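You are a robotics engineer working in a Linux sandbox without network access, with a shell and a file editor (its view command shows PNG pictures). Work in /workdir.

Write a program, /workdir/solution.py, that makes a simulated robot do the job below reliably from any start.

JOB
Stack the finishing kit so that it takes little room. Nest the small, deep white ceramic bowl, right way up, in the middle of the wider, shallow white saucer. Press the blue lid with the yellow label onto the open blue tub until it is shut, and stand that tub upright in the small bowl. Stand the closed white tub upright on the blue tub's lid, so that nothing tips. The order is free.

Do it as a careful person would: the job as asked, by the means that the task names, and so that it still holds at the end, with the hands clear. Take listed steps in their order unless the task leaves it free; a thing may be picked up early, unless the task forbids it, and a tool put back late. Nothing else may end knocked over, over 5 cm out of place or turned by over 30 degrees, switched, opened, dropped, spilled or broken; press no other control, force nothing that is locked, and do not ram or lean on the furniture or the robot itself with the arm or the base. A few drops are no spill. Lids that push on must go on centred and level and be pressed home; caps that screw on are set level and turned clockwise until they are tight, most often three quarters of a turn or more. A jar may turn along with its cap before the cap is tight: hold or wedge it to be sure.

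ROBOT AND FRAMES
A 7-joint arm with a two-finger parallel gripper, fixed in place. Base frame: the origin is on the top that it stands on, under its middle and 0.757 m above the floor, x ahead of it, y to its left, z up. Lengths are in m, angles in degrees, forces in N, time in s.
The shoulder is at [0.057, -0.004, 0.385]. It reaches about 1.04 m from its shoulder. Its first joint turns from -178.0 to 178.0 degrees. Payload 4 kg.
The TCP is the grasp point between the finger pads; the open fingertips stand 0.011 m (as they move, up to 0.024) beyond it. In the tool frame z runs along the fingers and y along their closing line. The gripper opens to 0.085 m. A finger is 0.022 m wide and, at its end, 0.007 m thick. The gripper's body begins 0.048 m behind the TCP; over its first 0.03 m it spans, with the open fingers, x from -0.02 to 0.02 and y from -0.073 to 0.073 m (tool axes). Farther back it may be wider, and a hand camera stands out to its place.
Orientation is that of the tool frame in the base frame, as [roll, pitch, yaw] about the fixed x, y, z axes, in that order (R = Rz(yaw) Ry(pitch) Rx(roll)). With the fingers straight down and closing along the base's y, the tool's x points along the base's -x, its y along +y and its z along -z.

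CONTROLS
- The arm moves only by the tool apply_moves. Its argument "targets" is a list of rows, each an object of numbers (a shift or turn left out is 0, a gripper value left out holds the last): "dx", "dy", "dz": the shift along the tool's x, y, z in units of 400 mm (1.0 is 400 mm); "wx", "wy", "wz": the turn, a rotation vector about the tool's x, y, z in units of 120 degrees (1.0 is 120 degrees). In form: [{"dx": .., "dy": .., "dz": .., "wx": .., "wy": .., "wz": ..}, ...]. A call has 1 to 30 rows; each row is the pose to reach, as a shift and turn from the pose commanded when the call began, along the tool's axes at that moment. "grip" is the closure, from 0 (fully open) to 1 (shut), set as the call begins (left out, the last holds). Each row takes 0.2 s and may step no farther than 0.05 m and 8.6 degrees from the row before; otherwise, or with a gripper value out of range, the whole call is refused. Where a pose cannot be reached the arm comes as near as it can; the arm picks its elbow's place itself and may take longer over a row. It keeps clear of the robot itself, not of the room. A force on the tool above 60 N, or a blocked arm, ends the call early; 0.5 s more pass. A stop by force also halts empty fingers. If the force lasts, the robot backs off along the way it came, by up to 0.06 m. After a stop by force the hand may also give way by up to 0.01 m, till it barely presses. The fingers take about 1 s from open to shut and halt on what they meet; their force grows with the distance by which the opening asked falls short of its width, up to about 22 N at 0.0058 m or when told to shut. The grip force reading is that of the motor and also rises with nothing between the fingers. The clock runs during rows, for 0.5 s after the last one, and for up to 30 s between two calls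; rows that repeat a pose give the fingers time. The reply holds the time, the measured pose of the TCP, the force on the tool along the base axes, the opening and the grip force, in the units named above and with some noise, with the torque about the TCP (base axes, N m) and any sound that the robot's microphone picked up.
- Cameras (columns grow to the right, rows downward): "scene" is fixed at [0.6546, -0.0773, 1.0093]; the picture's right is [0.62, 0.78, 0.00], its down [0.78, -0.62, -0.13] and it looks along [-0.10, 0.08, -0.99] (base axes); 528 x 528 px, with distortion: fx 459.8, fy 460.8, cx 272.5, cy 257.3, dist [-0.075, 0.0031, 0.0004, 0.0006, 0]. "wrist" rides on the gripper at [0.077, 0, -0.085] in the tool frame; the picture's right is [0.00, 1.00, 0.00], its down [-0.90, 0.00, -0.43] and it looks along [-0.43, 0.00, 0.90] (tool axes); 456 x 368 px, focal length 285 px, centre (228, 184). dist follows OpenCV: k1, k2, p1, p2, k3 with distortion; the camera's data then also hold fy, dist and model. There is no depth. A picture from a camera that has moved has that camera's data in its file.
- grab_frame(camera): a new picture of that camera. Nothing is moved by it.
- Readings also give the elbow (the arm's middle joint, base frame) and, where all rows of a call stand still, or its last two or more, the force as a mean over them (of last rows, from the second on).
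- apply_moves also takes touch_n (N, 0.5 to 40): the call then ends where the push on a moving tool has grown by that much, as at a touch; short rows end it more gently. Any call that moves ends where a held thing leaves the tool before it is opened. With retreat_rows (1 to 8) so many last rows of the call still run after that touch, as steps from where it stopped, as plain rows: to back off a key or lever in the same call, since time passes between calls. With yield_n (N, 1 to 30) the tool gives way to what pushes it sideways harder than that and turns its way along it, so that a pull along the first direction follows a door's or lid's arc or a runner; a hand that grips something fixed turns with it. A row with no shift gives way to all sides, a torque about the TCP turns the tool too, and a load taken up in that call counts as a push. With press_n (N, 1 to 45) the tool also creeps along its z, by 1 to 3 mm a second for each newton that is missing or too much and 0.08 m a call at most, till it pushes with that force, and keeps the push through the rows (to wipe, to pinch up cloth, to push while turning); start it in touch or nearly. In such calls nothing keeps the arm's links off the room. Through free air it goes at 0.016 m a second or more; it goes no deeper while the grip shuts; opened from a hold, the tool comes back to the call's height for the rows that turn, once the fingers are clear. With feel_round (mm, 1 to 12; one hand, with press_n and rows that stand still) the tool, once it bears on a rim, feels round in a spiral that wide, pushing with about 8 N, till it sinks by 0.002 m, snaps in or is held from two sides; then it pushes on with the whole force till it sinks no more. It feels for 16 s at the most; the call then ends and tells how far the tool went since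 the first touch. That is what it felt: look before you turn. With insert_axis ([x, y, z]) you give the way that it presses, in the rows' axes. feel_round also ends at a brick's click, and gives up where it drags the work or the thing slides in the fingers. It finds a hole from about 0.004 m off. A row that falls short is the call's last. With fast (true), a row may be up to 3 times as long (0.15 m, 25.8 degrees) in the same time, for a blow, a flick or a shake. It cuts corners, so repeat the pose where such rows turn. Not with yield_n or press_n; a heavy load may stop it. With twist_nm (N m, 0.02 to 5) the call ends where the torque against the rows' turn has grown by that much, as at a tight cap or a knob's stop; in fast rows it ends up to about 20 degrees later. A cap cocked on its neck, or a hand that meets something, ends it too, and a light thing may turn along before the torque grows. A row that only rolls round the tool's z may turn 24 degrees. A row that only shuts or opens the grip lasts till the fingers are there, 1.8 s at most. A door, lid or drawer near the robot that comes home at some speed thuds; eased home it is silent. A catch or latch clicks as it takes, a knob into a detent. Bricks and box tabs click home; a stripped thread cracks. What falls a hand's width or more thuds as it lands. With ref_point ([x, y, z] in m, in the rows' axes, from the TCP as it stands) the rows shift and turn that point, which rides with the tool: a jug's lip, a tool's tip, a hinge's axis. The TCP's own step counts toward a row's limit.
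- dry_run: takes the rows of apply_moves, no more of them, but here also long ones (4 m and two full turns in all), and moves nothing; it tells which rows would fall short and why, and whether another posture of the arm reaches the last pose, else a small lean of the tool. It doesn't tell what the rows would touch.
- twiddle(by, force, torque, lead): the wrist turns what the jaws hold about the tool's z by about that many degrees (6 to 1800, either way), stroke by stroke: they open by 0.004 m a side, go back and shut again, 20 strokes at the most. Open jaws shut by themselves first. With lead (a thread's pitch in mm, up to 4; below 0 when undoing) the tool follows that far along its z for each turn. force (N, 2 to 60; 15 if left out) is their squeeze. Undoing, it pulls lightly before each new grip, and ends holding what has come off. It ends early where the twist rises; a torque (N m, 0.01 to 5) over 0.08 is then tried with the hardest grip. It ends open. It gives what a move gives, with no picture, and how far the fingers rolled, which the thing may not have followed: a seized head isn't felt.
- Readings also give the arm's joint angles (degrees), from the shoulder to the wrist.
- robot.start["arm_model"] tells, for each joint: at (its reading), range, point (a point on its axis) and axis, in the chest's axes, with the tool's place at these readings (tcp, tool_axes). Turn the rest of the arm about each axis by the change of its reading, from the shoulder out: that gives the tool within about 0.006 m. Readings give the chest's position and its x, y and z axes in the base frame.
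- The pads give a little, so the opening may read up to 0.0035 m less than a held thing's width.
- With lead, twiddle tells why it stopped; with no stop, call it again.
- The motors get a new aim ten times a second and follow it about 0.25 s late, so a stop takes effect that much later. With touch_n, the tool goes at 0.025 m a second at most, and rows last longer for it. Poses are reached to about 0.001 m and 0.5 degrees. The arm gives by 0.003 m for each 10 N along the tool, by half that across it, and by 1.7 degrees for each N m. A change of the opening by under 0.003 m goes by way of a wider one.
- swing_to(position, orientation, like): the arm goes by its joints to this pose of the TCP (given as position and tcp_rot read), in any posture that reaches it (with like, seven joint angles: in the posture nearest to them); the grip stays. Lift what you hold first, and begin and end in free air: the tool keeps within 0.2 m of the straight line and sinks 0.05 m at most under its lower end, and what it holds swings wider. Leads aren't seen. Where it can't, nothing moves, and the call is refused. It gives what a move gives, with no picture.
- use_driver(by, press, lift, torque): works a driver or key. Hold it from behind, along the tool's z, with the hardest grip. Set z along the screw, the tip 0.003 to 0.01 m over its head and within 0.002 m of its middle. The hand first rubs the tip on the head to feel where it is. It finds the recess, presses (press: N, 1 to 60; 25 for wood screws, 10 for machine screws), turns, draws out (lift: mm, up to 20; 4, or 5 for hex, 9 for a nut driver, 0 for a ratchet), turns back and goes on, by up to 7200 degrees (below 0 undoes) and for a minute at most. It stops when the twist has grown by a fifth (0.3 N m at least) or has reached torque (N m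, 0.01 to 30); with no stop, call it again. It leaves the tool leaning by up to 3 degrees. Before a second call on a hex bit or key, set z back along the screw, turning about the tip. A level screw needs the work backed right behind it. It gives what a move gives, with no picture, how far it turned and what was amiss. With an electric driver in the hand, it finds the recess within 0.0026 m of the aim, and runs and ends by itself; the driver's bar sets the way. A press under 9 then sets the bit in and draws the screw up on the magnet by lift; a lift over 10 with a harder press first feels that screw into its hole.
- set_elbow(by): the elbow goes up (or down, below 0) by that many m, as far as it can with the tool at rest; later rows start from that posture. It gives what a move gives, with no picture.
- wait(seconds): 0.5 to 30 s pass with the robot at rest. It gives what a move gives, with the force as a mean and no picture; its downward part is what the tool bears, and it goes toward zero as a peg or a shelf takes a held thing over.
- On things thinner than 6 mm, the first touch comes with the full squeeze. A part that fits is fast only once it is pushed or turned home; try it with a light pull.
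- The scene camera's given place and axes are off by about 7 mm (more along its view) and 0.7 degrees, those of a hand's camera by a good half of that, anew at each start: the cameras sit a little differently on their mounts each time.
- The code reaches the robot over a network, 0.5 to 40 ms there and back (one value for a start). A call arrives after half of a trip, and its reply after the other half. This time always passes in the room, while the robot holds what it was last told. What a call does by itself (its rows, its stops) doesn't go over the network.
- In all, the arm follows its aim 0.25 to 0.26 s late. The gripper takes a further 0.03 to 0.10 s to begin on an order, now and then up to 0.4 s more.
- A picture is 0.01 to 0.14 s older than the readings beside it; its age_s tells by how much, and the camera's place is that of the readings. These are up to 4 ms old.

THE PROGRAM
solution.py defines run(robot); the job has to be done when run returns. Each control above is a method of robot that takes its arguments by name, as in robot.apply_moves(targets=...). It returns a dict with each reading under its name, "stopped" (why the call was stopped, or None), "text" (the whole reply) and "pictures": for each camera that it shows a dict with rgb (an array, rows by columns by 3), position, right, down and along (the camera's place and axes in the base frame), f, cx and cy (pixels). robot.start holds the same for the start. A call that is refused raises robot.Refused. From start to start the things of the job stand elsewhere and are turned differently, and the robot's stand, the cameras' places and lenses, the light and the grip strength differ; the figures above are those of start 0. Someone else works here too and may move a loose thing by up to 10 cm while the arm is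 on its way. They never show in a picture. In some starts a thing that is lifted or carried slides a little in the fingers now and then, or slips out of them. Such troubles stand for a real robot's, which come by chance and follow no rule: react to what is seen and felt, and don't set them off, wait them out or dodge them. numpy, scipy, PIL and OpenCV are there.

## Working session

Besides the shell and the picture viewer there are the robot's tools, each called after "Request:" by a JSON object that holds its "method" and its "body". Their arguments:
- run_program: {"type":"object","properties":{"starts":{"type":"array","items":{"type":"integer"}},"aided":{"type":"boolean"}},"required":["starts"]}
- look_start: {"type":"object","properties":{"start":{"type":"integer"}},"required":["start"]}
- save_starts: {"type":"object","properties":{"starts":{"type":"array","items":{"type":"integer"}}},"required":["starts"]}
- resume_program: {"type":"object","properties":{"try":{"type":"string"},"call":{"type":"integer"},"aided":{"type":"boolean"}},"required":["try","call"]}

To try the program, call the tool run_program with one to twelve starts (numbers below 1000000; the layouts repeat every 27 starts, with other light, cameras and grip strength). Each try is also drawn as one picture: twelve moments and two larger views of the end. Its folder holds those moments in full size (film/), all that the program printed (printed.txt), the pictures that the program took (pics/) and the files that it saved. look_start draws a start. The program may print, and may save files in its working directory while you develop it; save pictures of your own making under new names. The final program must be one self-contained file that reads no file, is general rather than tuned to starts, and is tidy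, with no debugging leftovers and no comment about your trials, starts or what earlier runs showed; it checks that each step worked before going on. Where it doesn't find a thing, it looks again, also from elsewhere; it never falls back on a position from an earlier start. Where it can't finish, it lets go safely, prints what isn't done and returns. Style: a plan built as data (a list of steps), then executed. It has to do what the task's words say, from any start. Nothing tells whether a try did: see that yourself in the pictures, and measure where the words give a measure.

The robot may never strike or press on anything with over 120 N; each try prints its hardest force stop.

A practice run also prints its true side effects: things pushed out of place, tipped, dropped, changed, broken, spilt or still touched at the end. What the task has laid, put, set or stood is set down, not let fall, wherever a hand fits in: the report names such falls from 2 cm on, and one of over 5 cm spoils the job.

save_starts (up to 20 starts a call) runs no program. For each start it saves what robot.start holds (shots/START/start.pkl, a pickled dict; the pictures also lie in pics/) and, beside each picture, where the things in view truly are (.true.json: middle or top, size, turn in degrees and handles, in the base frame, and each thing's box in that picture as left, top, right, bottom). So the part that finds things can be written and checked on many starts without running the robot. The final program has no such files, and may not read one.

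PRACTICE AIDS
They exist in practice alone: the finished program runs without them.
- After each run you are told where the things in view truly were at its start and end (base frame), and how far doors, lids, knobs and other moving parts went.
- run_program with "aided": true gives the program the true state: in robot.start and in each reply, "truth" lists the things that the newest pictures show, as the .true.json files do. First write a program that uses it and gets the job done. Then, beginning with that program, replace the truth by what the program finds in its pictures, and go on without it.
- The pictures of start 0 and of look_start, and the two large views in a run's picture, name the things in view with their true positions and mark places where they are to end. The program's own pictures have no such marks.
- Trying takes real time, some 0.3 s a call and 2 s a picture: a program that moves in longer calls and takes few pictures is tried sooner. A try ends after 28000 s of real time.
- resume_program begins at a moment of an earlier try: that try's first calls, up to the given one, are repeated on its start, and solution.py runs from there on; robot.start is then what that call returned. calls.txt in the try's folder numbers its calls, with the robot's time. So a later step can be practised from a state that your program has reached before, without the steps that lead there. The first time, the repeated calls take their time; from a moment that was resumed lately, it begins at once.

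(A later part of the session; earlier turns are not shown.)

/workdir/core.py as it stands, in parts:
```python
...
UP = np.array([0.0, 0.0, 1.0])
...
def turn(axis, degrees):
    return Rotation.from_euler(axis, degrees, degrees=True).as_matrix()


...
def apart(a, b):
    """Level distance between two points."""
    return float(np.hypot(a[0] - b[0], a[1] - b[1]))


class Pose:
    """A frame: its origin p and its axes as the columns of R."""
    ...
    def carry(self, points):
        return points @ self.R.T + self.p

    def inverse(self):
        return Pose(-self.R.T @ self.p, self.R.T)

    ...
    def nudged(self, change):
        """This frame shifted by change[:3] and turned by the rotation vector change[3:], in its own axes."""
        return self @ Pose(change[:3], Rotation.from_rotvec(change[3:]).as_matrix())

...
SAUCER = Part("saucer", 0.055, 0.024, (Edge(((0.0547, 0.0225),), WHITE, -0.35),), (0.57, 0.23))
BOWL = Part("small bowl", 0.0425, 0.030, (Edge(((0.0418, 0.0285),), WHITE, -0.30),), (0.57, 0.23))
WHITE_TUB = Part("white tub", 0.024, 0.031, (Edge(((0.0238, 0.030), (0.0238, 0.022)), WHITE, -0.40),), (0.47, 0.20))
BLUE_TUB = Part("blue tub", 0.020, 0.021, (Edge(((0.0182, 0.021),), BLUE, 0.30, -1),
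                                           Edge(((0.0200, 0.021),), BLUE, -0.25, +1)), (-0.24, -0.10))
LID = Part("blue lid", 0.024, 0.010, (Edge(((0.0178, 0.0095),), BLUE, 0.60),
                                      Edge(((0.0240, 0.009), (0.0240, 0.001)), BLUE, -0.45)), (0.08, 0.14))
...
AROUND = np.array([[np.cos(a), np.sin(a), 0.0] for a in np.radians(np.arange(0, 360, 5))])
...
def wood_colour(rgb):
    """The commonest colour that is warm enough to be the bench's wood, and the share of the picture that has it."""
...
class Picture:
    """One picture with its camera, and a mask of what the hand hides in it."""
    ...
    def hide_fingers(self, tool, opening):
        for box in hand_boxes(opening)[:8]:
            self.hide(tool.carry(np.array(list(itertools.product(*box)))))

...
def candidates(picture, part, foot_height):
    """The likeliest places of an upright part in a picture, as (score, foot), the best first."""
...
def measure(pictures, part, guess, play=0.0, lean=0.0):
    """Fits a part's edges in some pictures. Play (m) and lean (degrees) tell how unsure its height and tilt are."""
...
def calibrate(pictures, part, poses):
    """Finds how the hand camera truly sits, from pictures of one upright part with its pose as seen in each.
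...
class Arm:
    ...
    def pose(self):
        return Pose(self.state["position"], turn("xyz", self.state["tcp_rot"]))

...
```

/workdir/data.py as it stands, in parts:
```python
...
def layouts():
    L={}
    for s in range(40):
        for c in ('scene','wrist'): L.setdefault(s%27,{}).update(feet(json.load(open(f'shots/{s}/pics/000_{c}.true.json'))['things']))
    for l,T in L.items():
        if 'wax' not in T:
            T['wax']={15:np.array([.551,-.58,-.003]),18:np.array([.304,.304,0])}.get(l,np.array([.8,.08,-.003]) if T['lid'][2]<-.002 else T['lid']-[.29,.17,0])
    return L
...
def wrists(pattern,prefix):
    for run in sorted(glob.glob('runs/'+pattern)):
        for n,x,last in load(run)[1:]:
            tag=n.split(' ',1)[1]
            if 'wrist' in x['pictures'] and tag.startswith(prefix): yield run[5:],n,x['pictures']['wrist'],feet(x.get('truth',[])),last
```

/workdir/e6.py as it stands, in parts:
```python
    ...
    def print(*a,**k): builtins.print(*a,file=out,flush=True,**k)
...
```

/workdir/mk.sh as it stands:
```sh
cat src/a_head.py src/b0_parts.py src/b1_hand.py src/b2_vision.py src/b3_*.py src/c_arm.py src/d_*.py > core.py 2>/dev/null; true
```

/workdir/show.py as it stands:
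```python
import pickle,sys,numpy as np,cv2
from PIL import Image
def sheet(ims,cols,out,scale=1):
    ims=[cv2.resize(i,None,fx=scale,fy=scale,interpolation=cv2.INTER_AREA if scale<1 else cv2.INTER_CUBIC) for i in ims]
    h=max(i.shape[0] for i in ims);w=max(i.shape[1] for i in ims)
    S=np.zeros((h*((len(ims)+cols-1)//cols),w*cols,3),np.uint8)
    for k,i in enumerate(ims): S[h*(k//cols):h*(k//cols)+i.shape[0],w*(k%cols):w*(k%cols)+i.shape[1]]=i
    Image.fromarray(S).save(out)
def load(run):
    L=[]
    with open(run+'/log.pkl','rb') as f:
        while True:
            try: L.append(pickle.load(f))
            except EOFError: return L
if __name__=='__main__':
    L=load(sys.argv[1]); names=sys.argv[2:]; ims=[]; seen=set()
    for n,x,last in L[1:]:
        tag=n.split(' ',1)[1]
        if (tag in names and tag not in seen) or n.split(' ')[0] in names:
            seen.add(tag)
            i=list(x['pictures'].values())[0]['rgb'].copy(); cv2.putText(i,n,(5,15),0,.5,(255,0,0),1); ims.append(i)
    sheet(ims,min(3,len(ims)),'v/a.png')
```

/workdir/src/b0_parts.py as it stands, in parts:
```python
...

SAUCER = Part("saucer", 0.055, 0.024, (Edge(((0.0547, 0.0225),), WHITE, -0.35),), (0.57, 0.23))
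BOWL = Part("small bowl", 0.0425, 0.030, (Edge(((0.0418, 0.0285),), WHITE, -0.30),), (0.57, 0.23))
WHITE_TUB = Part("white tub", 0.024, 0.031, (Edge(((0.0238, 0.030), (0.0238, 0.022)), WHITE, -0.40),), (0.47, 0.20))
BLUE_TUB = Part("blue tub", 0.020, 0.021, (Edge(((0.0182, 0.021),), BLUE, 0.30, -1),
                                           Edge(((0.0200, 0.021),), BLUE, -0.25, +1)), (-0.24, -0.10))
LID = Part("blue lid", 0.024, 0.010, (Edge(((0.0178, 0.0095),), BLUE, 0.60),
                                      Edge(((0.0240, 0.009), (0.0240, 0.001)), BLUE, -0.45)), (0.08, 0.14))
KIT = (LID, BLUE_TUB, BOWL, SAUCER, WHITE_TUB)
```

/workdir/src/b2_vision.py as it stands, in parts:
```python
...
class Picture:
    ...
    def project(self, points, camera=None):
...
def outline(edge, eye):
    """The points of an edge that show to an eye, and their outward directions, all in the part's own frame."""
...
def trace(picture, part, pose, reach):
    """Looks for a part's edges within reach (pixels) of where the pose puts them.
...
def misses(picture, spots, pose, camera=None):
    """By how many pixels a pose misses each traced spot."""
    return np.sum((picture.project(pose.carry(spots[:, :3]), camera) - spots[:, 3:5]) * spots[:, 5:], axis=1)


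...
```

View /workdir/v/a1.png

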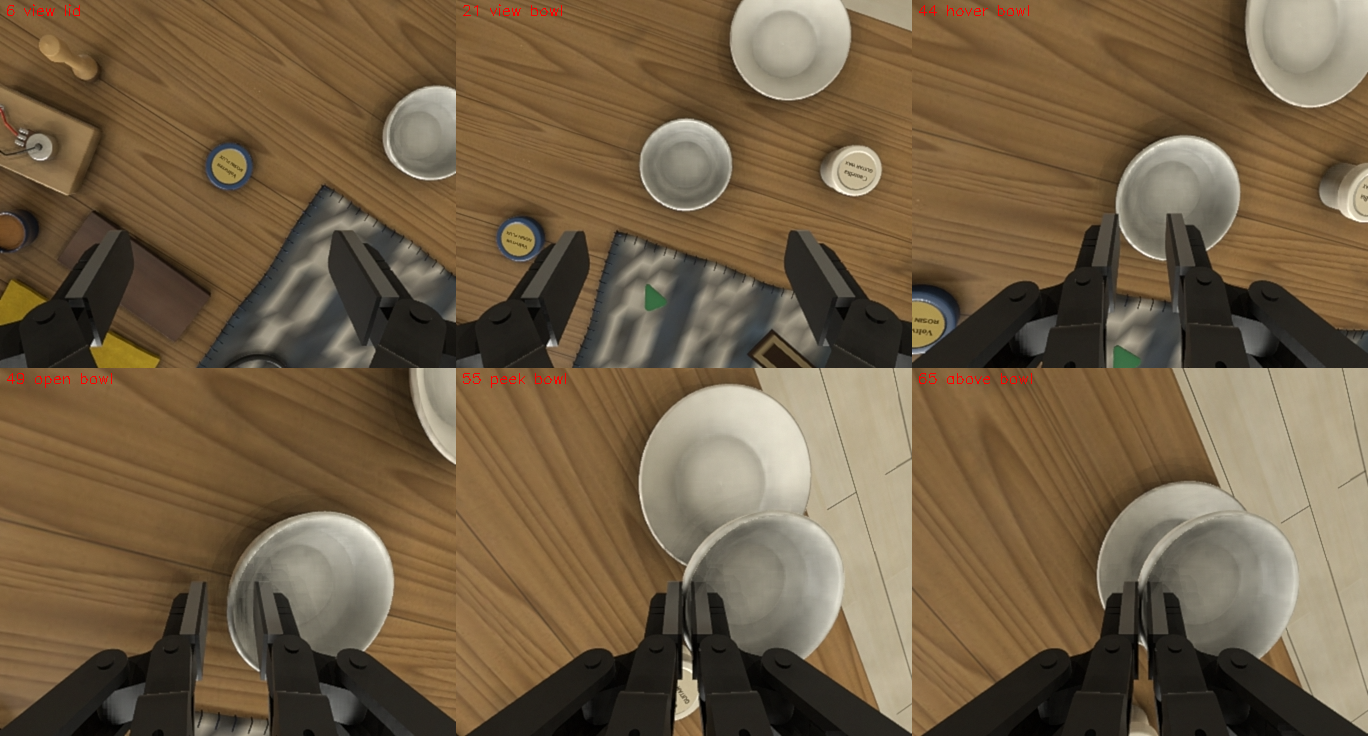

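View /workdir/v/a.png

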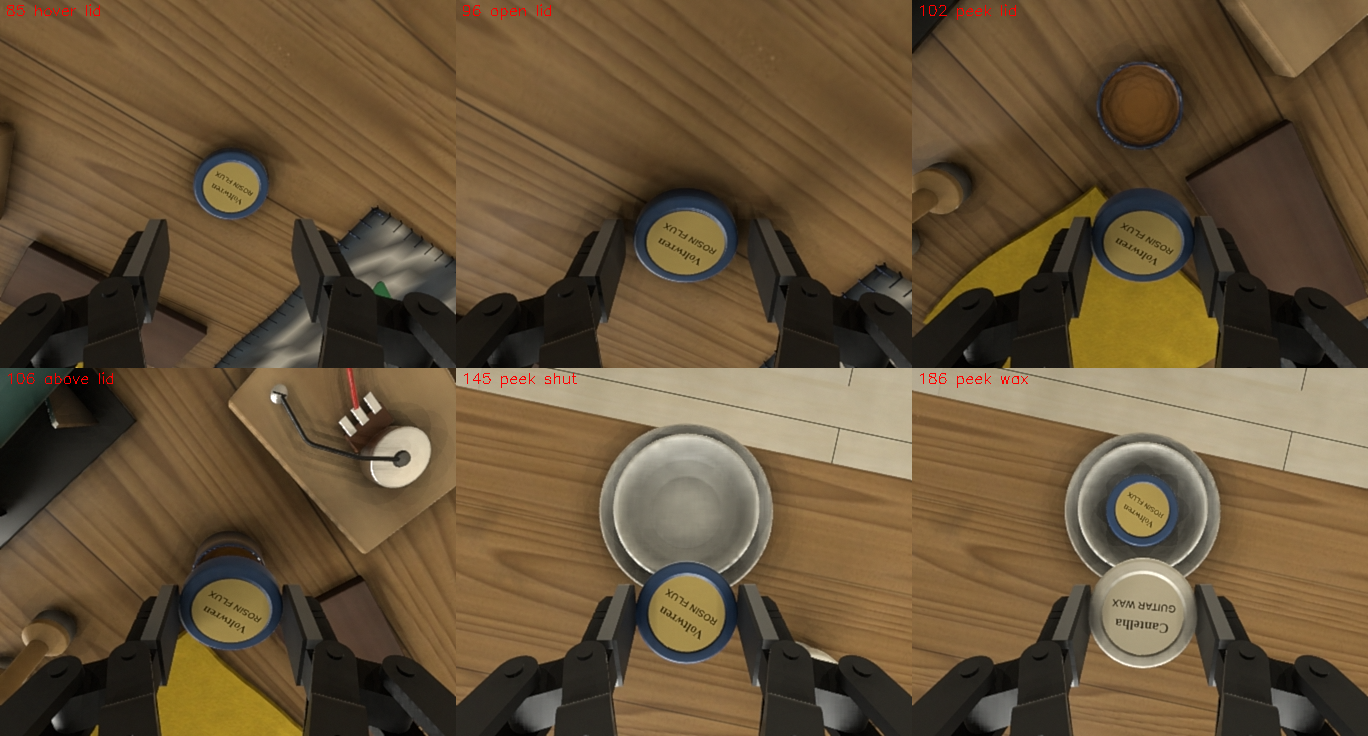

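```bash
cd /workdir; sh mk.sh; cat > t3.py <<'EOF'
from core import *; from data import *; import time,sys
from show import load,sheet
K={'bowl':BOWL,'saucer':SAUCER,'tub':BLUE_TUB,'lid':LID,'wax':WHITE_TUB}
def mkpic(c,last,wood,mount=np.zeros(6)):
    p=Picture(c,wood,mount); p.hide_fingers(Pose(last['position'],turn('xyz',last['tcp_rot'])),max(last['grip_width'],0)); return p
if __name__=='__main__':
  for run in ['006_start4']+['007_start%d'%s for s in (1,3,9,15,18,22)]:
    D=list(wrists(run,('view','pair','cal')))
    wood,sh=wood_colour(D[0][2]['rgb']); print(run,wood.round(2),round(sh,2))
    P=[];S=[]
    for r,n,c,T,last in D:
        k=n.split()[2]; k='lid' if k not in K else k
        if k not in T: print(n,'no truth'); continue
        p=mkpic(c,last,wood); t=time.time(); C=candidates(p,K[k],0); t1=time.time()
        s=measure([p],K[k],Pose(C[0][1])); t2=time.time()
        print('  ',n,'cand',[round(a,2) for a,f in C[:2]],'err',((s.pose.p-T[k])*1000).round(1),'sup %.2f view %.2f'%(s.support,s.in_view),'t %.2f %.2f'%(t1-t,t2-t1))
        if k=='lid': P.append(p);S.append(s.pose);TL=T[k]
    m,foot,w=calibrate(P,LID,S); print('  mount',(m[:3]*1000).round(1),np.degrees(m[3:]).round(2),'foot err',((foot-TL)*1000).round(1),round(w,2))
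EOF
python3 t3.py 2>&1 | head -64
```

```text
006_start4 [ 4.46 -0.63 -0.23] 0.64
   6 view lid cand [0.83, 0.13] err [ 5.6 -0.  -0. ] sup 0.75 view 1.00 t 0.57 0.13
   8 pair lid cand [0.84, 0.12] err [ 5.7 -0.3 -0. ] sup 0.72 view 1.00 t 0.45 0.10
   10 cal -90 cand [0.92, 0.12] err [ 1.6  4.5 -0. ] sup 0.46 view 1.00 t 0.49 0.19
   13 cal 90 cand [0.85, 0.14] err [ 0.5 -3.3 -0. ] sup 0.38 view 1.00 t 0.40 0.26
   15 cal 0 cand [0.78, 0.21] err [ 4.8 -0.1 -0. ] sup 0.50 view 1.00 t 0.41 0.12
   19 view tub cand [0.97, 0.17] err [ 5.6  0.6 -0.5] sup 1.00 view 1.00 t 0.39 0.10
   23 pair tub cand [0.94, 0.17] err [ 5.7  0.4 -0.5] sup 0.95 view 1.00 t 0.57 0.08
   27 view bowl cand [0.99, 0.49] err [ 5.6 -1.1  0. ] sup 0.94 view 1.00 t 0.12 0.18
   29 pair bowl cand [0.99, 0.4] err [ 5.4 -1.4  0. ] sup 0.88 view 1.00 t 0.10 0.13
   33 view saucer cand [0.98, 0.23] err [ 4.9 -1.7 -0. ] sup 0.75 view 1.00 t 0.09 0.17
   35 pair saucer cand [0.97, 0.31] err [ 4.8 -1.9 -0. ] sup 0.89 view 1.00 t 0.08 0.15
   39 view wax cand [0.92, 0.37] err [ 4.9 -1.  -0. ] sup 0.54 view 1.00 t 0.33 0.26
   41 pair wax cand [0.91, 0.41] err [ 4.9 -1.7 -0. ] sup 0.67 view 1.00 t 0.34 0.21
  mount [-1.7 -0.2 -0.1] [-0.19  0.09 -0.04] foot err [ 4.3  1.3 -8.9] 0.37
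007_start1 [ 4.48 -0.72 -0.26] 0.69
   6 view lid cand [1.0, 0.13] err [ 2.2 -0.9  3. ] sup 0.65 view 1.00 t 0.52 0.08
   8 pair lid cand [1.0, 0.1] err [ 2.7 -1.9  3. ] sup 0.63 view 1.00 t 0.42 0.12
   10 cal -90 cand [0.97] err [-0.4  1.   3. ] sup 0.35 view 1.00 t 0.39 0.23
   13 cal 90 cand [0.97] err [-0.8 -3.7  3. ] sup 0.42 view 1.00 t 0.41 0.26
   15 cal 0 cand [0.99] err [ 1.7 -1.5  3. ] sup 0.29 view 1.00 t 0.34 0.26
   17 view tub cand [0.86, 0.22] err [ 2.1 -0.7  2.5] sup 0.98 view 1.00 t 0.55 0.08
   19 pair tub cand [0.86, 0.22] err [ 2.6 -1.4  2.5] sup 0.94 view 1.00 t 0.42 0.09
   21 view bowl cand [1.0, 0.44] err [ 2.  -1.5  3. ] sup 1.00 view 1.00 t 0.15 0.06
   23 pair bowl cand [1.0, 0.54] err [ 2.1 -2.2  3. ] sup 1.00 view 1.00 t 0.13 0.07
   27 view saucer cand [0.95, 0.61] err [ 2.3 -2.3  3. ] sup 0.54 view 1.00 t 0.08 0.15
   30 pair saucer cand [0.94, 0.45] err [ 2.6 -2.8  3. ] sup 0.56 view 1.00 t 0.08 0.22
   32 view wax cand [0.98, 0.35] err [ 1.7 -1.9  3. ] sup 0.51 view 1.00 t 0.39 0.22
   36 pair wax cand [0.98, 0.37] err [ 1.6 -2.2  3. ] sup 0.54 view 1.00 t 0.29 0.18
  mount [-1.8 -1.9 -1.3] [-0.1   0.1   0.06] foot err [ 2.3  0.8 -6.3] 0.46
007_start3 [ 4.53 -0.7  -0.28] 0.67
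   6 view lid cand [1.0] err [-4.9 -4.  -0. ] sup 0.72 view 1.00 t 0.55 0.08
   8 pair lid cand [1.0, 0.11] err [-4.7 -4.3 -0. ] sup 0.74 view 1.00 t 0.45 0.09
   10 cal -90 cand [1.0] err [ 3.5 -3.9 -0. ] sup 0.65 view 1.00 t 0.48 0.07
   13 cal 90 cand [0.98, 0.13] err [-6.1  4.1 -0. ] sup 0.53 view 1.00 t 0.34 0.16
   15 cal 0 cand [1.0] err [-4.4 -4.3 -0. ] sup 0.56 view 1.00 t 0.38 0.34
   17 view tub cand [0.83, 0.2] err [-4.8 -4.2 -0.5] sup 0.88 view 1.00 t 0.41 0.09
   19 pair tub cand [0.98, 0.23] err [-4.7 -4.  -0.5] sup 0.91 view 1.00 t 0.43 0.08
   21 view bowl cand [1.0, 0.24] err [-5.7 -2.8  0. ] sup 0.99 view 1.00 t 0.15 0.12
   23 pair bowl cand [0.97, 0.26] err [-5.6 -3.2  0. ] sup 0.97 view 1.00 t 0.13 0.10
   25 view saucer cand [0.98, 0.27] err [-6.6 -1.5 -0. ] sup 0.78 view 1.00 t 0.08 0.20
   27 pair saucer cand [0.99, 0.28] err [-6.6 -2.  -0. ] sup 0.76 view 1.00 t 0.08 0.12
   29 view wax cand [0.97, 0.43] err [-6.  -2.8 -0. ] sup 0.54 view 1.00 t 0.31 0.24
   31 pair wax cand [0.97, 0.4] err [-5.5 -3.6 -0. ] sup 0.74 view 1.00 t 0.33 0.20
  mount [-4.8 -6.7 -2.1] [ 0.14  0.32 -0.01] foot err [ 1.3  1.1 -7.1] 0.52
007_start9 [ 4.71 -0.73 -0.28] 0.68
   6 view lid cand [1.0] err [ 0.9 -1.4 -0. ] sup 0.59 view 1.00 t 0.55 0.08
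   8 pair lid cand [1.0, 0.11] err [ 0.9 -2.  -0. ] sup 0.63 view 1.00 t 0.39 0.08
   10 cal -90 cand [0.98] err [ 0.8 -0.6 -0. ] sup 0.50 view 1.00 t 0.38 0.19
   13 cal 90 cand [0.89, 0.16] err [-1.5 -0.6 -0. ] sup 0.37 view 1.00 t 0.36 0.23
   15 cal 0 cand [0.97] err [ 0.3 -2.3 -0. ] sup 0.50 view 1.00 t 0.50 0.21
   17 view tub cand [0.93, 0.21] err [ 0.6 -1.8 -0.5] sup 0.97 view 1.00 t 0.43 0.10
   19 pair tub cand [0.91, 0.2] err [ 1.2 -1.9 -0.5] sup 0.93 view 1.00 t 0.57 0.07
   21 view bowl cand [1.0, 0.5] err [ 0.7 -1.6  0. ] sup 1.00 view 1.00 t 0.11 0.05
   23 pair bowl cand [0.98, 0.37] err [ 0.6 -2.4  0. ] sup 1.00 view 1.00 t 0.11 0.07
   25 view saucer cand [0.97, 0.49] err [-0.2 -1.1 -0. ] sup 0.44 view 1.00 t 0.09 0.25
   27 pair saucer cand [0.95, 0.49] err [-0.2 -1.6 -0. ] sup 0.57 view 1.00 t 0.13 0.14
   29 view wax cand [0.98, 0.41] err [-0.1 -1.8 -0. ] sup 0.54 view 1.00 t 0.32 0.24
   31 pair wax cand [0.97, 0.37] err [ 1.2 -2.6 -0. ] sup 0.58 view 1.00 t 0.46 0.24
  mount [-3.4 -4.6 -2.1] [-0.36  0.56 -0.02] foot err [ 3.1  0.  -8.8] 0.51
007_start15 [ 4.47 -0.59 -0.22] 0.61
   6 view lid cand [0.98, 0.16] err [-1.6 -0.5  3. ] sup 0.42 view 1.00 t 0.60 0.26
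   8 pair lid cand [0.97, 0.26] err [-2.4 -1.5  3. ] sup 0.38 view 1.00 t 0.47 0.32
   10 cal -90 cand [0.82] err [2.5 0.9 3. ] sup 0.29 view 1.00 t 0.38 0.26
```

```bash
cd /workdir; cat > t4.py <<'EOF'
from t3 import *
def zoom(c,p,part,pose,size=300,marks=True,spots=None):
    mid=p.project(pose.p+UP*part.height*.6); r=np.abs(p.project(pose.carry(part.radius*AROUND+UP*part.height))-mid).max()*1.25
    s=size/(2*r); M=np.float32([[s,0,size/2-s*mid[0]],[0,s,size/2-s*mid[1]]])
    im=cv2.warpAffine(c['rgb'],M,(size,size),flags=cv2.INTER_CUBIC)
    if marks:
        for e in part.edges:
            pts,_=outline(e,pose.inverse().carry(p.camera.p))
            for q in p.project(pose.carry(pts))[::2]: cv2.circle(im,tuple(np.round(M@[q[0],q[1],1]).astype(int)),1,(255,0,0),-1)
    return im
if __name__=='__main__':
    ims=[]
    for run in ('007_start3','007_start15'):
        for r,n,c,T,last in wrists(run,('cal 0','open lid','view tub','view wax','view saucer')):
            k=n.split()[2]; k='lid' if k not in K else k
            p=mkpic(c,last,wood_colour(c['rgb'])[0]); C=candidates(p,K[k],T[k][2]); s=measure([p],K[k],Pose(C[0][1]))
            ims.append(zoom(c,p,K[k],s.pose,300))
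    sheet(ims,5,'v/a.png')
EOF
python3 t4.py
```

```text
(no output)
```

View /workdir/v/a.png

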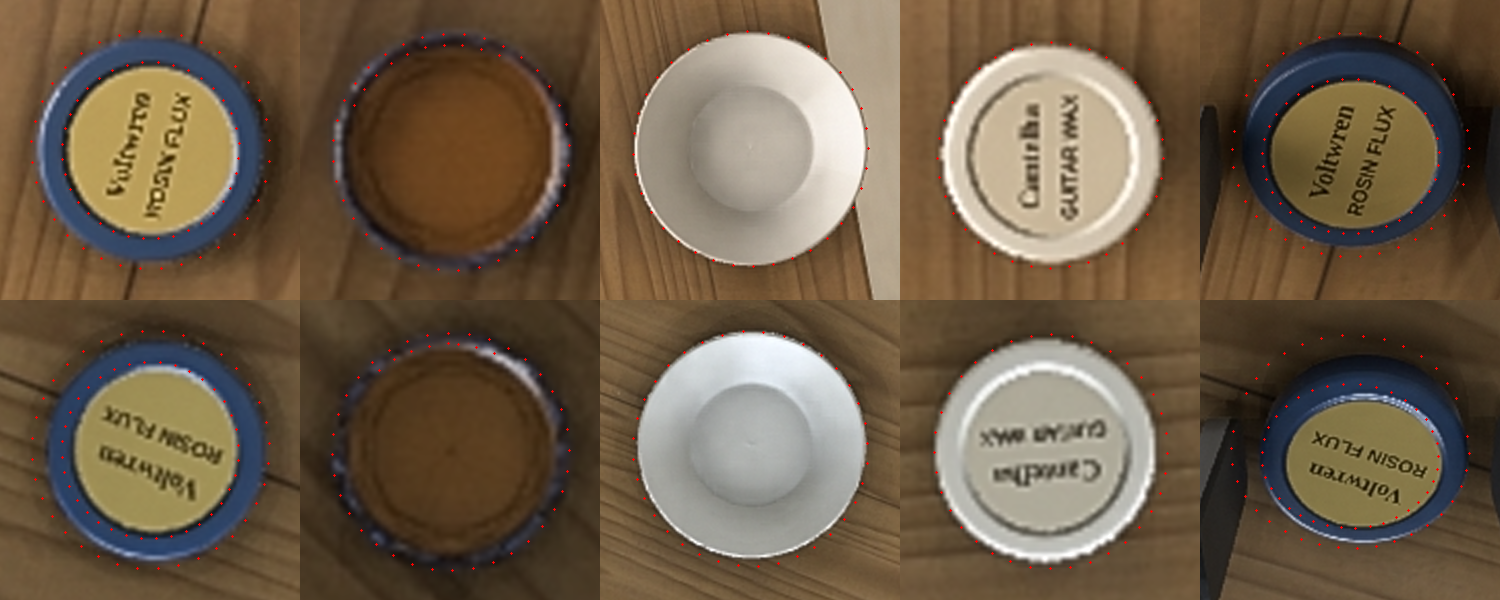

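```bash
cd /workdir; python3 - <<'EOF'
import json,glob,collections,pickle
S=collections.defaultdict(collections.Counter); F=[]
for s in range(40):
    for t in json.load(open(f'shots/{s}/pics/000_scene.true.json'))['things']:
        if any(k in t['name'] for k in('flux','dish','wax')): S[t['name']][tuple(t['size'])]+=1
    c=pickle.load(open(f'shots/{s}/start.pkl','rb'))['pictures']['wrist']; F.append((c['f'],c['cx'],c['cy'],c.get('fy'),c.get('dist') is not None,c['rgb'].shape))
for k,v in S.items(): print(k,dict(v))
print(collections.Counter(F))
print({k:v for k,v in c.items() if k!='rgb'})
EOF
cat > t5.py <<'EOF'
# joint fit of mounts (per run) and rings (global), with the truth as the parts' places
from t3 import *
import dataclasses,pickle
RUNS=['006_start4']+['007_start%d'%s for s in (1,3,9,15,18,22)]
OBS=[]
for i,run in enumerate(RUNS):
    D=list(wrists(run,('view','pair','cal','hover','open')))
    wood,sh=wood_colour(D[0][2]['rgb']); seen=set()
    for r,n,c,T,last in D:
        tag=n.split(' ',1)[1]; k=n.split()[2]; k='lid' if k not in K else k
        if k not in T or (tag in seen): continue
        seen.add(tag)
        OBS.append((i,n,k,c,T[k],last,wood))
pickle.dump(OBS,open('v/obs.pkl','wb')); print(len(OBS))
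EOF
python3 t5.py
```

```text
dip dish {(0.085, 0.083, 0.03): 40}
trinket dish {(0.11, 0.11, 0.024): 40}
flux tub {(0.04, 0.04, 0.021): 40}
wax tub {(0.04, 0.04, 0.027): 24}
flux tub lid {(0.048, 0.048, 0.01): 40}
wax tub lid {(0.048, 0.048, 0.01): 27}
white wax dauber {(0.027, 0.027, 0.07): 8}
brown flux dauber {(0.022, 0.022, 0.07): 7}
Counter({(285.1, 228.0, 184.0, None, False, (368, 456, 3)): 40})
{'position': array([0.2845, 0.3531, 0.3713]), 'right': array([-5.0e-04,  1.0e+00,  1.1e-03]), 'down': array([ 0.9024, -0.    ,  0.431 ]), 'along': array([ 0.431 ,  0.0013, -0.9024]), 'f': 285.1, 'cx': 228.0, 'cy': 184.0, 'age_s': 0.055}
139
```

```bash
cd /workdir; cat > t6.py <<'EOF'
from t3 import *
import dataclasses,pickle
OBS=pickle.load(open('v/obs.pkl','rb')); nr=max(o[0] for o in OBS)+1
PICS=[mkpic(c,last,wood) for i,n,k,c,T,last,wood in OBS]
EDG=[(k,j) for k in K for j in range(len(K[k].edges))]
def with_edge(k,j,dr,dz):
    e=K[k].edges[j]; return dataclasses.replace(K[k],edges=(dataclasses.replace(e,rings=tuple((r+dr,z+dz) for r,z in e.rings)),))
keys=sorted({(o[0],o[2],tuple(o[4].round(3))) for o in OBS})
x=np.zeros(nr*7+len(EDG)*2+len(keys)*2)
def unpack(x): return x[:nr*7].reshape(nr,7),x[nr*7:nr*7+len(EDG)*2].reshape(-1,2),x[nr*7+len(EDG)*2:].reshape(-1,2)
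def foot(o,O): return np.r_[o[4][:2]+O[keys.index((o[0],o[2],tuple(o[4].round(3))))],round(o[4][2]/.003)*.003]
for it,reach in enumerate((0,6,4,3,2)):
    M,E,O=unpack(x); TR=[]
    for o,p in zip(OBS,PICS):
        p.camera=p.nominal.nudged(M[o[0],:6]); p.focal=np.ones(2)*285.1*(1+M[o[0],6])
        pose=Pose(foot(o,O))
        if it==0:
            C=[f for s,f in candidates(p,K[o[2]],pose.p[2]) if apart(f,pose.p)<.012]
            if not C: continue
            pose=Pose(C[0])
        for ei,(k,j) in enumerate(EDG):
            if k!=o[2]: continue
            try: sp,iv,w=trace(p,with_edge(k,j,*E[ei]),pose,reach or 4)
            except ValueError: continue
            sp=sp[::2].copy(); u=sp[:,:3]*[1,1,0]; u/=np.linalg.norm(u,axis=1,keepdims=True); sp[:,:3]-=u*E[ei,0]+UP*E[ei,1]
            TR.append((o,p,ei,sp,u))
    def res(x):
        M,E,O=unpack(x); out=[]
        for o,p,ei,sp,u in TR:
            s=sp.copy(); s[:,:3]+=u*E[ei,0]+UP*E[ei,1]; p.focal=np.ones(2)*285.1*(1+M[o[0],6])
            out.append(misses(p,s,Pose(foot(o,O)),p.nominal.nudged(M[o[0],:6])))
        return out
    def err(x):
        M,E,O=unpack(x)
        return np.r_[np.arcsinh(np.concatenate(res(x))/.5)*.5,(M/[.004,.004,.004,.007,.007,.007,FS]).ravel(),E.ravel()/.002,O.ravel()/.0003*2]
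    FS=float(sys.argv[1])
    from scipy.sparse import lil_matrix
    n=len(err(x)); J=lil_matrix((n,len(x))); r0=0
    for o,p,ei,sp,u in TR:
        r=slice(r0,r0+len(sp)); r0+=len(sp); J[r,o[0]*7:o[0]*7+7]=1; J[r,nr*7+2*ei:nr*7+2*ei+2]=1; a=nr*7+len(EDG)*2+2*keys.index((o[0],o[2],tuple(o[4].round(3)))); J[r,a:a+2]=1
    for a in range(len(x)): J[r0+a,a]=1
    from scipy.optimize._numdiff import approx_derivative,group_columns
    g=group_columns(J.tocsc())
    x=least_squares(err,x,jac=lambda x:approx_derivative(err,x,method='2-point',sparsity=(J.tocsc(),g)).toarray(),x_scale='jac',max_nfev=12).x
M,E,O=unpack(x)
for m in M: print((m[:3]*1000).round(1),np.degrees(m[3:6]).round(2),'f %.4f'%m[6])
R=res(x)
for ei,(k,j) in enumerate(EDG):
    r=np.concatenate([a for a,t in zip(R,TR) if t[2]==ei]); print(k,j,[(round(a+E[ei,0],5),round(b+E[ei,1],5)) for a,b in K[k].edges[j].rings],'mad px %.2f p90 %.2f'%(np.median(np.abs(r)),np.percentile(np.abs(r),90)))
print('offsets',(O.std(0)*1000).round(2))
pickle.dump(M,open('v/mounts.pkl','wb'))
EOF
time python3 t6.py 0.01
```

```text
[-0.8  4.  -2.8] [-0.29 -0.08 -0.04] f -0.0008
[-0.9  1.2 -4. ] [ 0.02 -0.21  0.35] f 0.0060
[-3.6 -3.8 -4.1] [0.32 0.17 0.06] f 0.0015
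[-3.3 -0.6 -6.9] [-0.3   0.39 -0.03] f 0.0066
[-0.4 -0.8 -9.1] [ 0.04 -0.41  0.31] f 0.0018
[ 1.6 -0.  -4.2] [ 0.28 -0.45  0.03] f 0.0011
[-2.1  1.9 -0.2] [ 0.51 -0.36  0.24] f 0.0035
bowl 0 [(np.float64(0.04263), np.float64(0.02927))] mad px 0.26 p90 0.78
saucer 0 [(np.float64(0.05449), np.float64(0.02404))] mad px 0.23 p90 0.66
tub 0 [(np.float64(0.01806), np.float64(0.01953))] mad px 0.20 p90 0.46
tub 1 [(np.float64(0.02101), np.float64(0.01884))] mad px 0.19 p90 0.45
lid 0 [(np.float64(0.01762), np.float64(0.00938))] mad px 0.27 p90 1.05
lid 1 [(np.float64(0.02328), np.float64(0.0079)), (np.float64(0.02328), np.float64(-0.0001))] mad px 0.31 p90 1.25
wax 0 [(np.float64(0.02339), np.float64(0.02908)), (np.float64(0.02339), np.float64(0.02108))] mad px 0.20 p90 0.57
offsets [0.18 0.2 ]
real	1m46.554s
user	2m0.648s
sys	0m7.113s
```

```bash
cd /workdir; python3 - <<'EOF'
import re
s=open('src/b0_parts.py').read()
s=s.replace("((0.0547, 0.0225),)","((0.0545, 0.024),)").replace("((0.0418, 0.0285),)","((0.0426, 0.0293),)")
s=s.replace("((0.0238, 0.030), (0.0238, 0.022))","((0.0234, 0.029), (0.0234, 0.021))")
s=s.replace("((0.0182, 0.021),)","((0.0181, 0.0195),)").replace("((0.0200, 0.021),)","((0.0210, 0.019),)")
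s=s.replace("((0.0178, 0.0095),)","((0.0176, 0.0094),)").replace("((0.0240, 0.009), (0.0240, 0.001))","((0.0233, 0.008), (0.0233, 0.000))")
open('src/b0_parts.py','w').write(s)
EOF
sh mk.sh; cat > t7.py <<'EOF'
from t4 import *
import pickle
OBS=pickle.load(open('v/obs.pkl','rb')); M=pickle.load(open('v/mounts.pkl','rb')); ims=[]
for i,n,k,c,T,last,wood in OBS:
    if n.endswith(('open lid','hover lid')) and i<5:
        p=mkpic(c,last,wood,M[i,:6]); p.focal*=1+M[i,6]; s=measure([p],K[k],Pose(T)); print(i,n,((s.pose.p-T)*1000).round(1),round(s.support,2))
        ims.append(zoom(c,p,K[k],s.pose,300))
sheet(ims[::2]+ims[1::2],5,'v/a.png')
EOF
python3 t7.py
```

```text
0 89 hover lid [ 0.6  0.2 -0. ] 0.93
0 94 open lid [ 0.4  0.1 -0. ] 0.99
1 85 hover lid [ 0.2 -0.3 -0. ] 0.94
1 96 open lid [ 0.2  0.  -0. ] 0.99
2 71 hover lid [-0.2  0.2 -0. ] 0.93
2 76 open lid [-0. -0. -0.] 0.93
3 70 hover lid [ 0.1 -0.3  0. ] 0.99
3 75 open lid [ 0. -0. -0.] 0.94
4 83 hover lid [ 0.1  0.6 -0. ] 0.97
4 93 open lid [ 0.3  0.7 -0. ] 1.0
```

View /workdir/v/a.png

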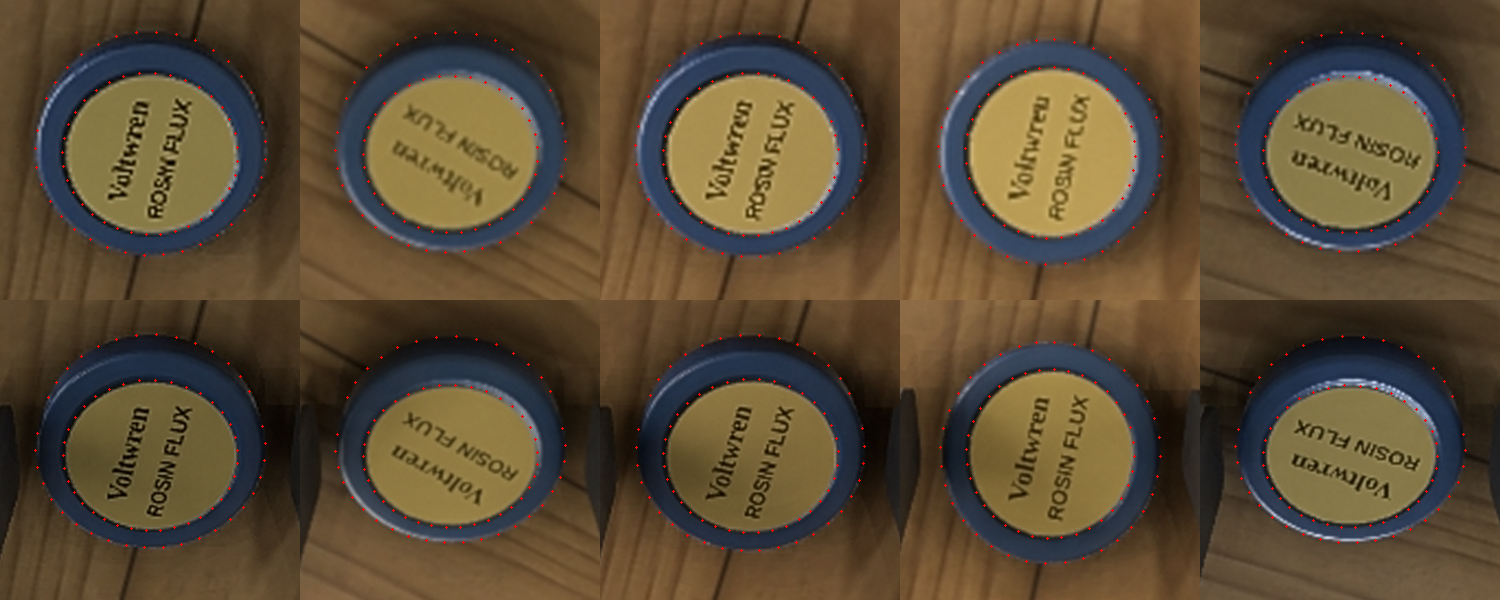

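```bash
cd /workdir; cat > t8.py <<'EOF'
from t3 import *
import pickle
OBS=pickle.load(open('v/obs.pkl','rb')); M=pickle.load(open('v/mounts.pkl','rb'))
def calib(pictures,part,poses,swell):
    spread=np.array([0.004,0.004,0.006]+[0.007]*3); n=len(pictures)
    values=np.r_[np.zeros(6),poses[0].p,np.zeros(2*n)]
    for it in range(2):
        if it:
            for p in pictures: p.camera=p.nominal.nudged(values[:6])
            poses=[measure([p],part,Pose(values[6:9])).pose for p in pictures]
        traces=[trace(p,part,q,3)[0] for p,q in zip(pictures,poses)]
        outer=[(np.hypot(t[:,0],t[:,1])>.02).astype(int) for t in traces]
        def missed(v): return [misses(p,s,Pose(v[6:9]),p.nominal.nudged(v[:6]))+v[9+2*i+o] for i,(p,s,o) in enumerate(zip(pictures,traces,outer))]
        def errors(v): return np.r_[np.arcsinh(np.concatenate(missed(v))/.5)*.5,v[:6]/spread,v[9:]/swell]
        values=least_squares(errors,values,x_scale='jac').x
    return values,max(np.median(np.abs(m)) for m in missed(values))
for tags in (('view','pair','cal'),('view','pair','cal','hover','open')):
  for swell in (.001,.4):
    print(tags,swell)
    for run in range(7):
        O=[o for o in OBS if o[0]==run and o[2]=='lid' and o[1].split()[1] in tags]; T=O[0][4]; O=[o for o in O if apart(o[4],T)<.002]
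        P=[mkpic(c,last,wood) for i,n,k,c,T,last,wood in O]
        S=[measure([p],LID,Pose(candidates(p,LID,0)[0][1]),play=.01).pose for p in P]
        v,w=calib(P,LID,S,swell)
        print('  ',run,len(P),((v[:3]-M[run,:3])*1000).round(1),np.degrees(v[3:6]-M[run,3:6]).round(2),'foot',((v[6:9]-T)*1000).round(1),round(w,2),'swell',v[9::2].round(2),v[10::2].round(2))
EOF
python3 t8.py
```

```text
('view', 'pair', 'cal') 0.001
   0 5 [-0.3 -3.   4. ] [0.05 0.01 0.08] foot [ 3.   0.8 -5.1] 0.27 swell [ 0.  0.  0. -0.  0.] [ 0.  0. -0. -0.  0.]
   1 5 [ 0.1 -1.   2.5] [-0.1   0.07 -0.24] foot [ 0.8 -0.3 -1. ] 0.28 swell [0. 0. 0. 0. 0.] [ 0.  0. -0. -0.  0.]
   2 5 [-0.4 -1.   3.1] [-0.14 -0.04 -0.05] foot [-0.2  0.6 -2.6] 0.27 swell [ 0.  0.  0. -0.  0.] [ 0.  0. -0. -0.  0.]
   3 5 [ 0.7 -1.8  4.4] [-0.1  -0.01  0.09] foot [ 1.1 -0.6 -3.1] 0.27 swell [ 0.  0.  0. -0.  0.] [ 0.  0. -0. -0.  0.]
   4 5 [-1.7 -2.1  5.7] [ 0.05  0.25 -0.07] foot [ 1.9  0.5 -5.8] 0.2 swell [ 0.  0. -0. -0. -0.] [ 0. -0. -0. -0.  0.]
   5 5 [-0.8 -0.9  0.7] [-0.21  0.33  0.05] foot [ 0.9 -0.4 -0.4] 0.39 swell [ 0.  0.  0. -0.  0.] [ 0.  0. -0. -0. -0.]
   6 5 [ 0.6 -0.8  2.5] [ 0.07  0.12 -0.04] foot [ 1.2 -1.4 -2.2] 0.3 swell [ 0.  0. -0. -0. -0.] [ 0.  0. -0. -0.  0.]
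('view', 'pair', 'cal') 0.4
   0 5 [-0.1 -2.6  4. ] [ 0.06 -0.02  0.07] foot [ 2.7  0.8 -4.3] 0.17 swell [ 0.05  0.09 -0.03 -0.32 -0.08] [ 0.05 -0.03 -0.25 -0.37  0.02]
   1 5 [-0.1 -1.4  2.1] [-0.12  0.13 -0.27] foot [ 1.1 -0.1 -1.8] 0.19 swell [0.32 0.34 0.23 0.25 0.18] [ 0.22  0.11 -0.24 -0.33  0.2 ]
   2 5 [-0.2 -1.   3.6] [-0.13 -0.08 -0.08] foot [-0.2  0.6 -2.7] 0.22 swell [ 0.19  0.25  0.12 -0.18  0.06] [-0.   -0.02 -0.37 -0.35 -0.03]
   3 5 [ 0.8 -1.6  4.5] [-0.09 -0.04  0.06] foot [ 1.  -0.6 -2.7] 0.19 swell [ 0.27  0.22  0.18 -0.17  0.13] [ 0.03 -0.01 -0.41 -0.5  -0.04]
   4 5 [-1.5 -1.8  6. ] [ 0.05  0.2  -0.11] foot [ 1.7  0.6 -5.1] 0.14 swell [ 0.06  0.09 -0.09 -0.1  -0.12] [ 0.07 -0.07 -0.3  -0.35 -0.01]
   5 5 [-0.8 -0.8  0.8] [-0.19  0.33  0.01] foot [ 0.9 -0.4 -0.4] 0.24 swell [ 0.3   0.3   0.23 -0.14  0.13] [ 0.06  0.02 -0.35 -0.51 -0.05]
   6 5 [ 0.9 -0.6  2.9] [ 0.09  0.05 -0.06] foot [ 1.1 -1.4 -1.7] 0.19 swell [-0.02 -0.01 -0.12 -0.2  -0.16] [ 0.1   0.01 -0.24 -0.41  0.09]
('view', 'pair', 'cal', 'hover', 'open') 0.001
   0 7 [ 0.  -1.7  0. ] [-0.1  -0.07  0.12] foot [ 1.5  0.5 -0.9] 0.29 swell [ 0.  0.  0. -0. -0. -0. -0.] [ 0.  0. -0. -0.  0. -0. -0.]
   1 7 [ 0.1  0.2 -0.1] [ 0.03  0.09 -0.5 ] foot [ 0.4 -0.5  0.3] 0.34 swell [ 0.  0.  0.  0.  0. -0. -0.] [ 0.  0. -0. -0.  0. -0. -0.]
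   2 7 [-0.8  0.3  0.3] [-0.07  0.06 -0.07] foot [-1.   0.4 -0.4] 0.29 swell [ 0.  0.  0. -0.  0.  0.  0.] [ 0.  0. -0. -0.  0. -0. -0.]
   3 7 [ 1.   0.5 -0.4] [-0.05 -0.08  0.14] foot [-0.4 -0.9  1.4] 0.3 swell [ 0.  0.  0. -0.  0.  0. -0.] [ 0.  0. -0. -0.  0.  0. -0.]
   4 7 [-1.   0.8 -1.2] [ 0.04  0.11 -0.4 ] foot [-0.2  1.5  0.6] 0.32 swell [ 0.  0.  0.  0.  0. -0. -0.] [ 0.  0. -0. -0.  0. -0.  0.]
   5 5 [-0.8 -0.9  0.7] [-0.21  0.33  0.05] foot [ 0.9 -0.4 -0.4] 0.39 swell [ 0.  0.  0. -0.  0.] [ 0.  0. -0. -0. -0.]
   6 7 [ 1.   3.9 -6.9] [ 0.14  0.02 -0.16] foot [-2.2 -2.1  7.4] 0.27 swell [ 0.  0. -0. -0. -0. -0. -0.] [ 0.  0. -0. -0.  0.  0.  0.]
('view', 'pair', 'cal', 'hover', 'open') 0.4
   0 7 [ 0.  -1.4  0.8] [-0.02 -0.07  0.08] foot [ 1.5  0.5 -1. ] 0.17 swell [ 0.05  0.09 -0.02 -0.3  -0.09 -0.15 -0.27] [ 0.05 -0.03 -0.24 -0.37  0.03 -0.25 -0.3 ]
   1 7 [ 0.  -0.  -0.3] [-0.02  0.1  -0.49] foot [ 0.4 -0.5  0.3] 0.2 swell [ 0.34  0.36  0.27  0.29  0.22 -0.01 -0.06] [ 0.26  0.14 -0.19 -0.29  0.26 -0.02  0.02]
   2 7 [-0.8  0.3  0.1] [-0.09  0.06 -0.06] foot [-1.   0.4 -0.3] 0.22 swell [ 0.26  0.31  0.24 -0.07  0.19  0.2   0.08] [ 0.08  0.06 -0.21 -0.22  0.13 -0.07 -0.15]
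   3 7 [ 0.9  0.6 -0.5] [-0.05 -0.07  0.14] foot [-0.5 -0.9  1.6] 0.19 swell [ 0.31  0.27  0.26 -0.1   0.21  0.15 -0.11] [ 0.09  0.04 -0.32 -0.41  0.06  0.09 -0.25]
   4 7 [-1.   1.  -0.3] [ 0.12  0.09 -0.43] foot [-0.2  1.5  0.4] 0.24 swell [ 0.12  0.16 -0.02 -0.01 -0.03 -0.35 -0.52] [ 0.13 -0.   -0.21 -0.24  0.11 -0.25 -0.16]
   5 5 [-0.8 -0.8  0.8] [-0.19  0.33  0.01] foot [ 0.9 -0.4 -0.4] 0.24 swell [ 0.3   0.3   0.23 -0.14  0.13] [ 0.06  0.02 -0.35 -0.51 -0.05]
   6 7 [ 1.   3.6 -5.8] [ 0.17  0.02 -0.17] foot [-1.8 -2.1  6.6] 0.21 swell [ 0.03  0.03 -0.06 -0.14 -0.1  -0.14 -0.21] [ 0.15  0.06 -0.16 -0.34  0.18  0.01 -0.12]
```

```bash
cd /workdir; python3 - <<'EOF'
from data import *
import pickle
L=layouts()
for l in sorted(L):
    st=pickle.load(open(f'shots/{l}/start.pkl','rb')); pts=np.array(st['arm_model']['point']); sh=np.array(st['chest position'])+[pts[0,0],pts[0,1],pts[1,2]]
    print(l,sh.round(3),'z',round(L[l]['lid'][2],3),*['%s %.2f/%d'%(k,np.hypot(*(L[l][k]-sh)[:2]),np.degrees(np.arctan2(*(L[l][k]-sh)[1::-1]))) for k in ('bowl','saucer','lid','tub','wax')])
print(np.array(st['arm_model']['range']).tolist())
EOF
```

```text
0 [0.06  0.    0.385] z 0.0 bowl 0.78/-5 saucer 0.58/-7 lid 0.73/13 tub 0.74/18 wax 0.42/0
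1 [0.06  0.    0.385] z -0.003 bowl 0.73/18 saucer 0.85/11 lid 0.68/32 tub 0.65/52 wax 0.74/6
2 [0.06  0.    0.385] z -0.003 bowl 0.90/41 saucer 0.75/15 lid 0.68/32 tub 0.71/38 wax 0.74/6
3 [ 0.06  -0.     0.385] z 0.0 bowl 0.76/0 saucer 0.50/-11 lid 0.68/14 tub 0.76/16 wax 0.37/0
4 [0.06  0.    0.385] z 0.0 bowl 0.97/0 saucer 0.63/-8 lid 0.73/13 tub 0.68/19 wax 0.42/0
5 [0.06  0.    0.385] z 0.0 bowl 0.92/-4 saucer 0.54/-1 lid 0.63/15 tub 0.70/13 wax 0.32/0
6 [ 0.06  -0.     0.385] z 0.0 bowl 0.89/-5 saucer 0.50/3 lid 0.63/15 tub 0.71/18 wax 0.32/0
7 [0.06  0.    0.385] z -0.003 bowl 0.87/39 saucer 0.88/17 lid 0.68/32 tub 0.65/53 wax 0.74/6
8 [0.06  0.    0.385] z -0.003 bowl 0.83/28 saucer 0.70/18 lid 0.68/32 tub 0.66/54 wax 0.74/6
9 [ 0.06  -0.     0.385] z 0.0 bowl 0.76/0 saucer 0.64/-8 lid 0.78/12 tub 0.85/16 wax 0.47/0
10 [0.06  0.    0.385] z 0.0 bowl 0.85/-6 saucer 0.62/-2 lid 0.63/15 tub 0.67/19 wax 0.32/0
11 [0.06  0.    0.385] z 0.0 bowl 0.92/0 saucer 0.45/-3 lid 0.63/15 tub 0.61/23 wax 0.32/0
12 [0.06  0.    0.385] z 0.0 bowl 0.97/-1 saucer 0.54/8 lid 0.68/14 tub 0.75/13 wax 0.37/0
13 [0.06  0.    0.385] z 0.0 bowl 0.85/-3 saucer 0.60/3 lid 0.68/14 tub 0.72/19 wax 0.37/0
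14 [0.06  0.    0.385] z 0.0 bowl 0.78/0 saucer 0.64/2 lid 0.83/11 tub 0.85/16 wax 0.52/0
15 [0.06  0.    0.385] z -0.003 bowl 0.81/-8 saucer 0.76/-23 lid 0.63/-23 tub 0.55/0 wax 0.76/-49
16 [0.06  0.    0.385] z 0.0 bowl 0.92/-5 saucer 0.57/-6 lid 0.68/14 tub 0.64/21 wax 0.37/0
17 [ 0.06  -0.     0.385] z 0.0 bowl 0.80/-2 saucer 0.61/-1 lid 0.73/13 tub 0.81/16 wax 0.42/0
18 [ 0.06  -0.     0.385] z 0.0 bowl 0.99/46 saucer 0.74/51 lid 0.71/62 tub 0.80/64 wax 0.39/51
19 [0.06  0.    0.385] z 0.0 bowl 0.71/-6 saucer 0.54/-1 lid 0.73/13 tub 0.78/17 wax 0.42/0
20 [ 0.06  -0.     0.385] z 0.0 bowl 0.90/-1 saucer 0.64/-6 lid 0.63/15 tub 0.70/20 wax 0.32/0
21 [0.06  0.    0.385] z 0.0 bowl 0.82/-7 saucer 0.63/0 lid 0.73/13 tub 0.79/11 wax 0.42/0
22 [0.06  0.    0.385] z 0.0 bowl 0.73/-8 saucer 0.57/4 lid 0.73/13 tub 0.79/11 wax 0.42/0
23 [ 0.06  -0.     0.385] z -0.003 bowl 0.90/38 saucer 0.85/21 lid 0.68/32 tub 0.74/37 wax 0.74/6
24 [ 0.06  -0.     0.385] z 0.0 bowl 0.71/-4 saucer 0.55/3 lid 0.73/13 tub 0.81/15 wax 0.42/0
25 [0.06  0.    0.385] z 0.0 bowl 0.82/0 saucer 0.57/1 lid 0.73/13 tub 0.70/20 wax 0.42/0
26 [0.06  0.    0.385] z -0.003 bowl 0.89/36 saucer 0.84/19 lid 0.68/32 tub 0.65/55 wax 0.74/6
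[[-175.0, 175.0], [-126.0, 126.0], [-175.0, 175.0], [2.0, 145.0], [-175.0, 175.0], [-117.0, 117.0], [-175.0, 175.0]]
```

```bash
cd /workdir; python3 - <<'EOF'
from show import *
ims=[]
for l in (0,2,4,7,15,18,23,26):
    i=pickle.load(open(f'shots/{l}/start.pkl','rb'))['pictures']['scene']['rgb'].copy(); cv2.putText(i,str(l),(5,25),0,.9,(255,0,0),2); ims.append(i)
sheet(ims,4,'v/a.png',.75)
EOF
```

```text
(no output)
```

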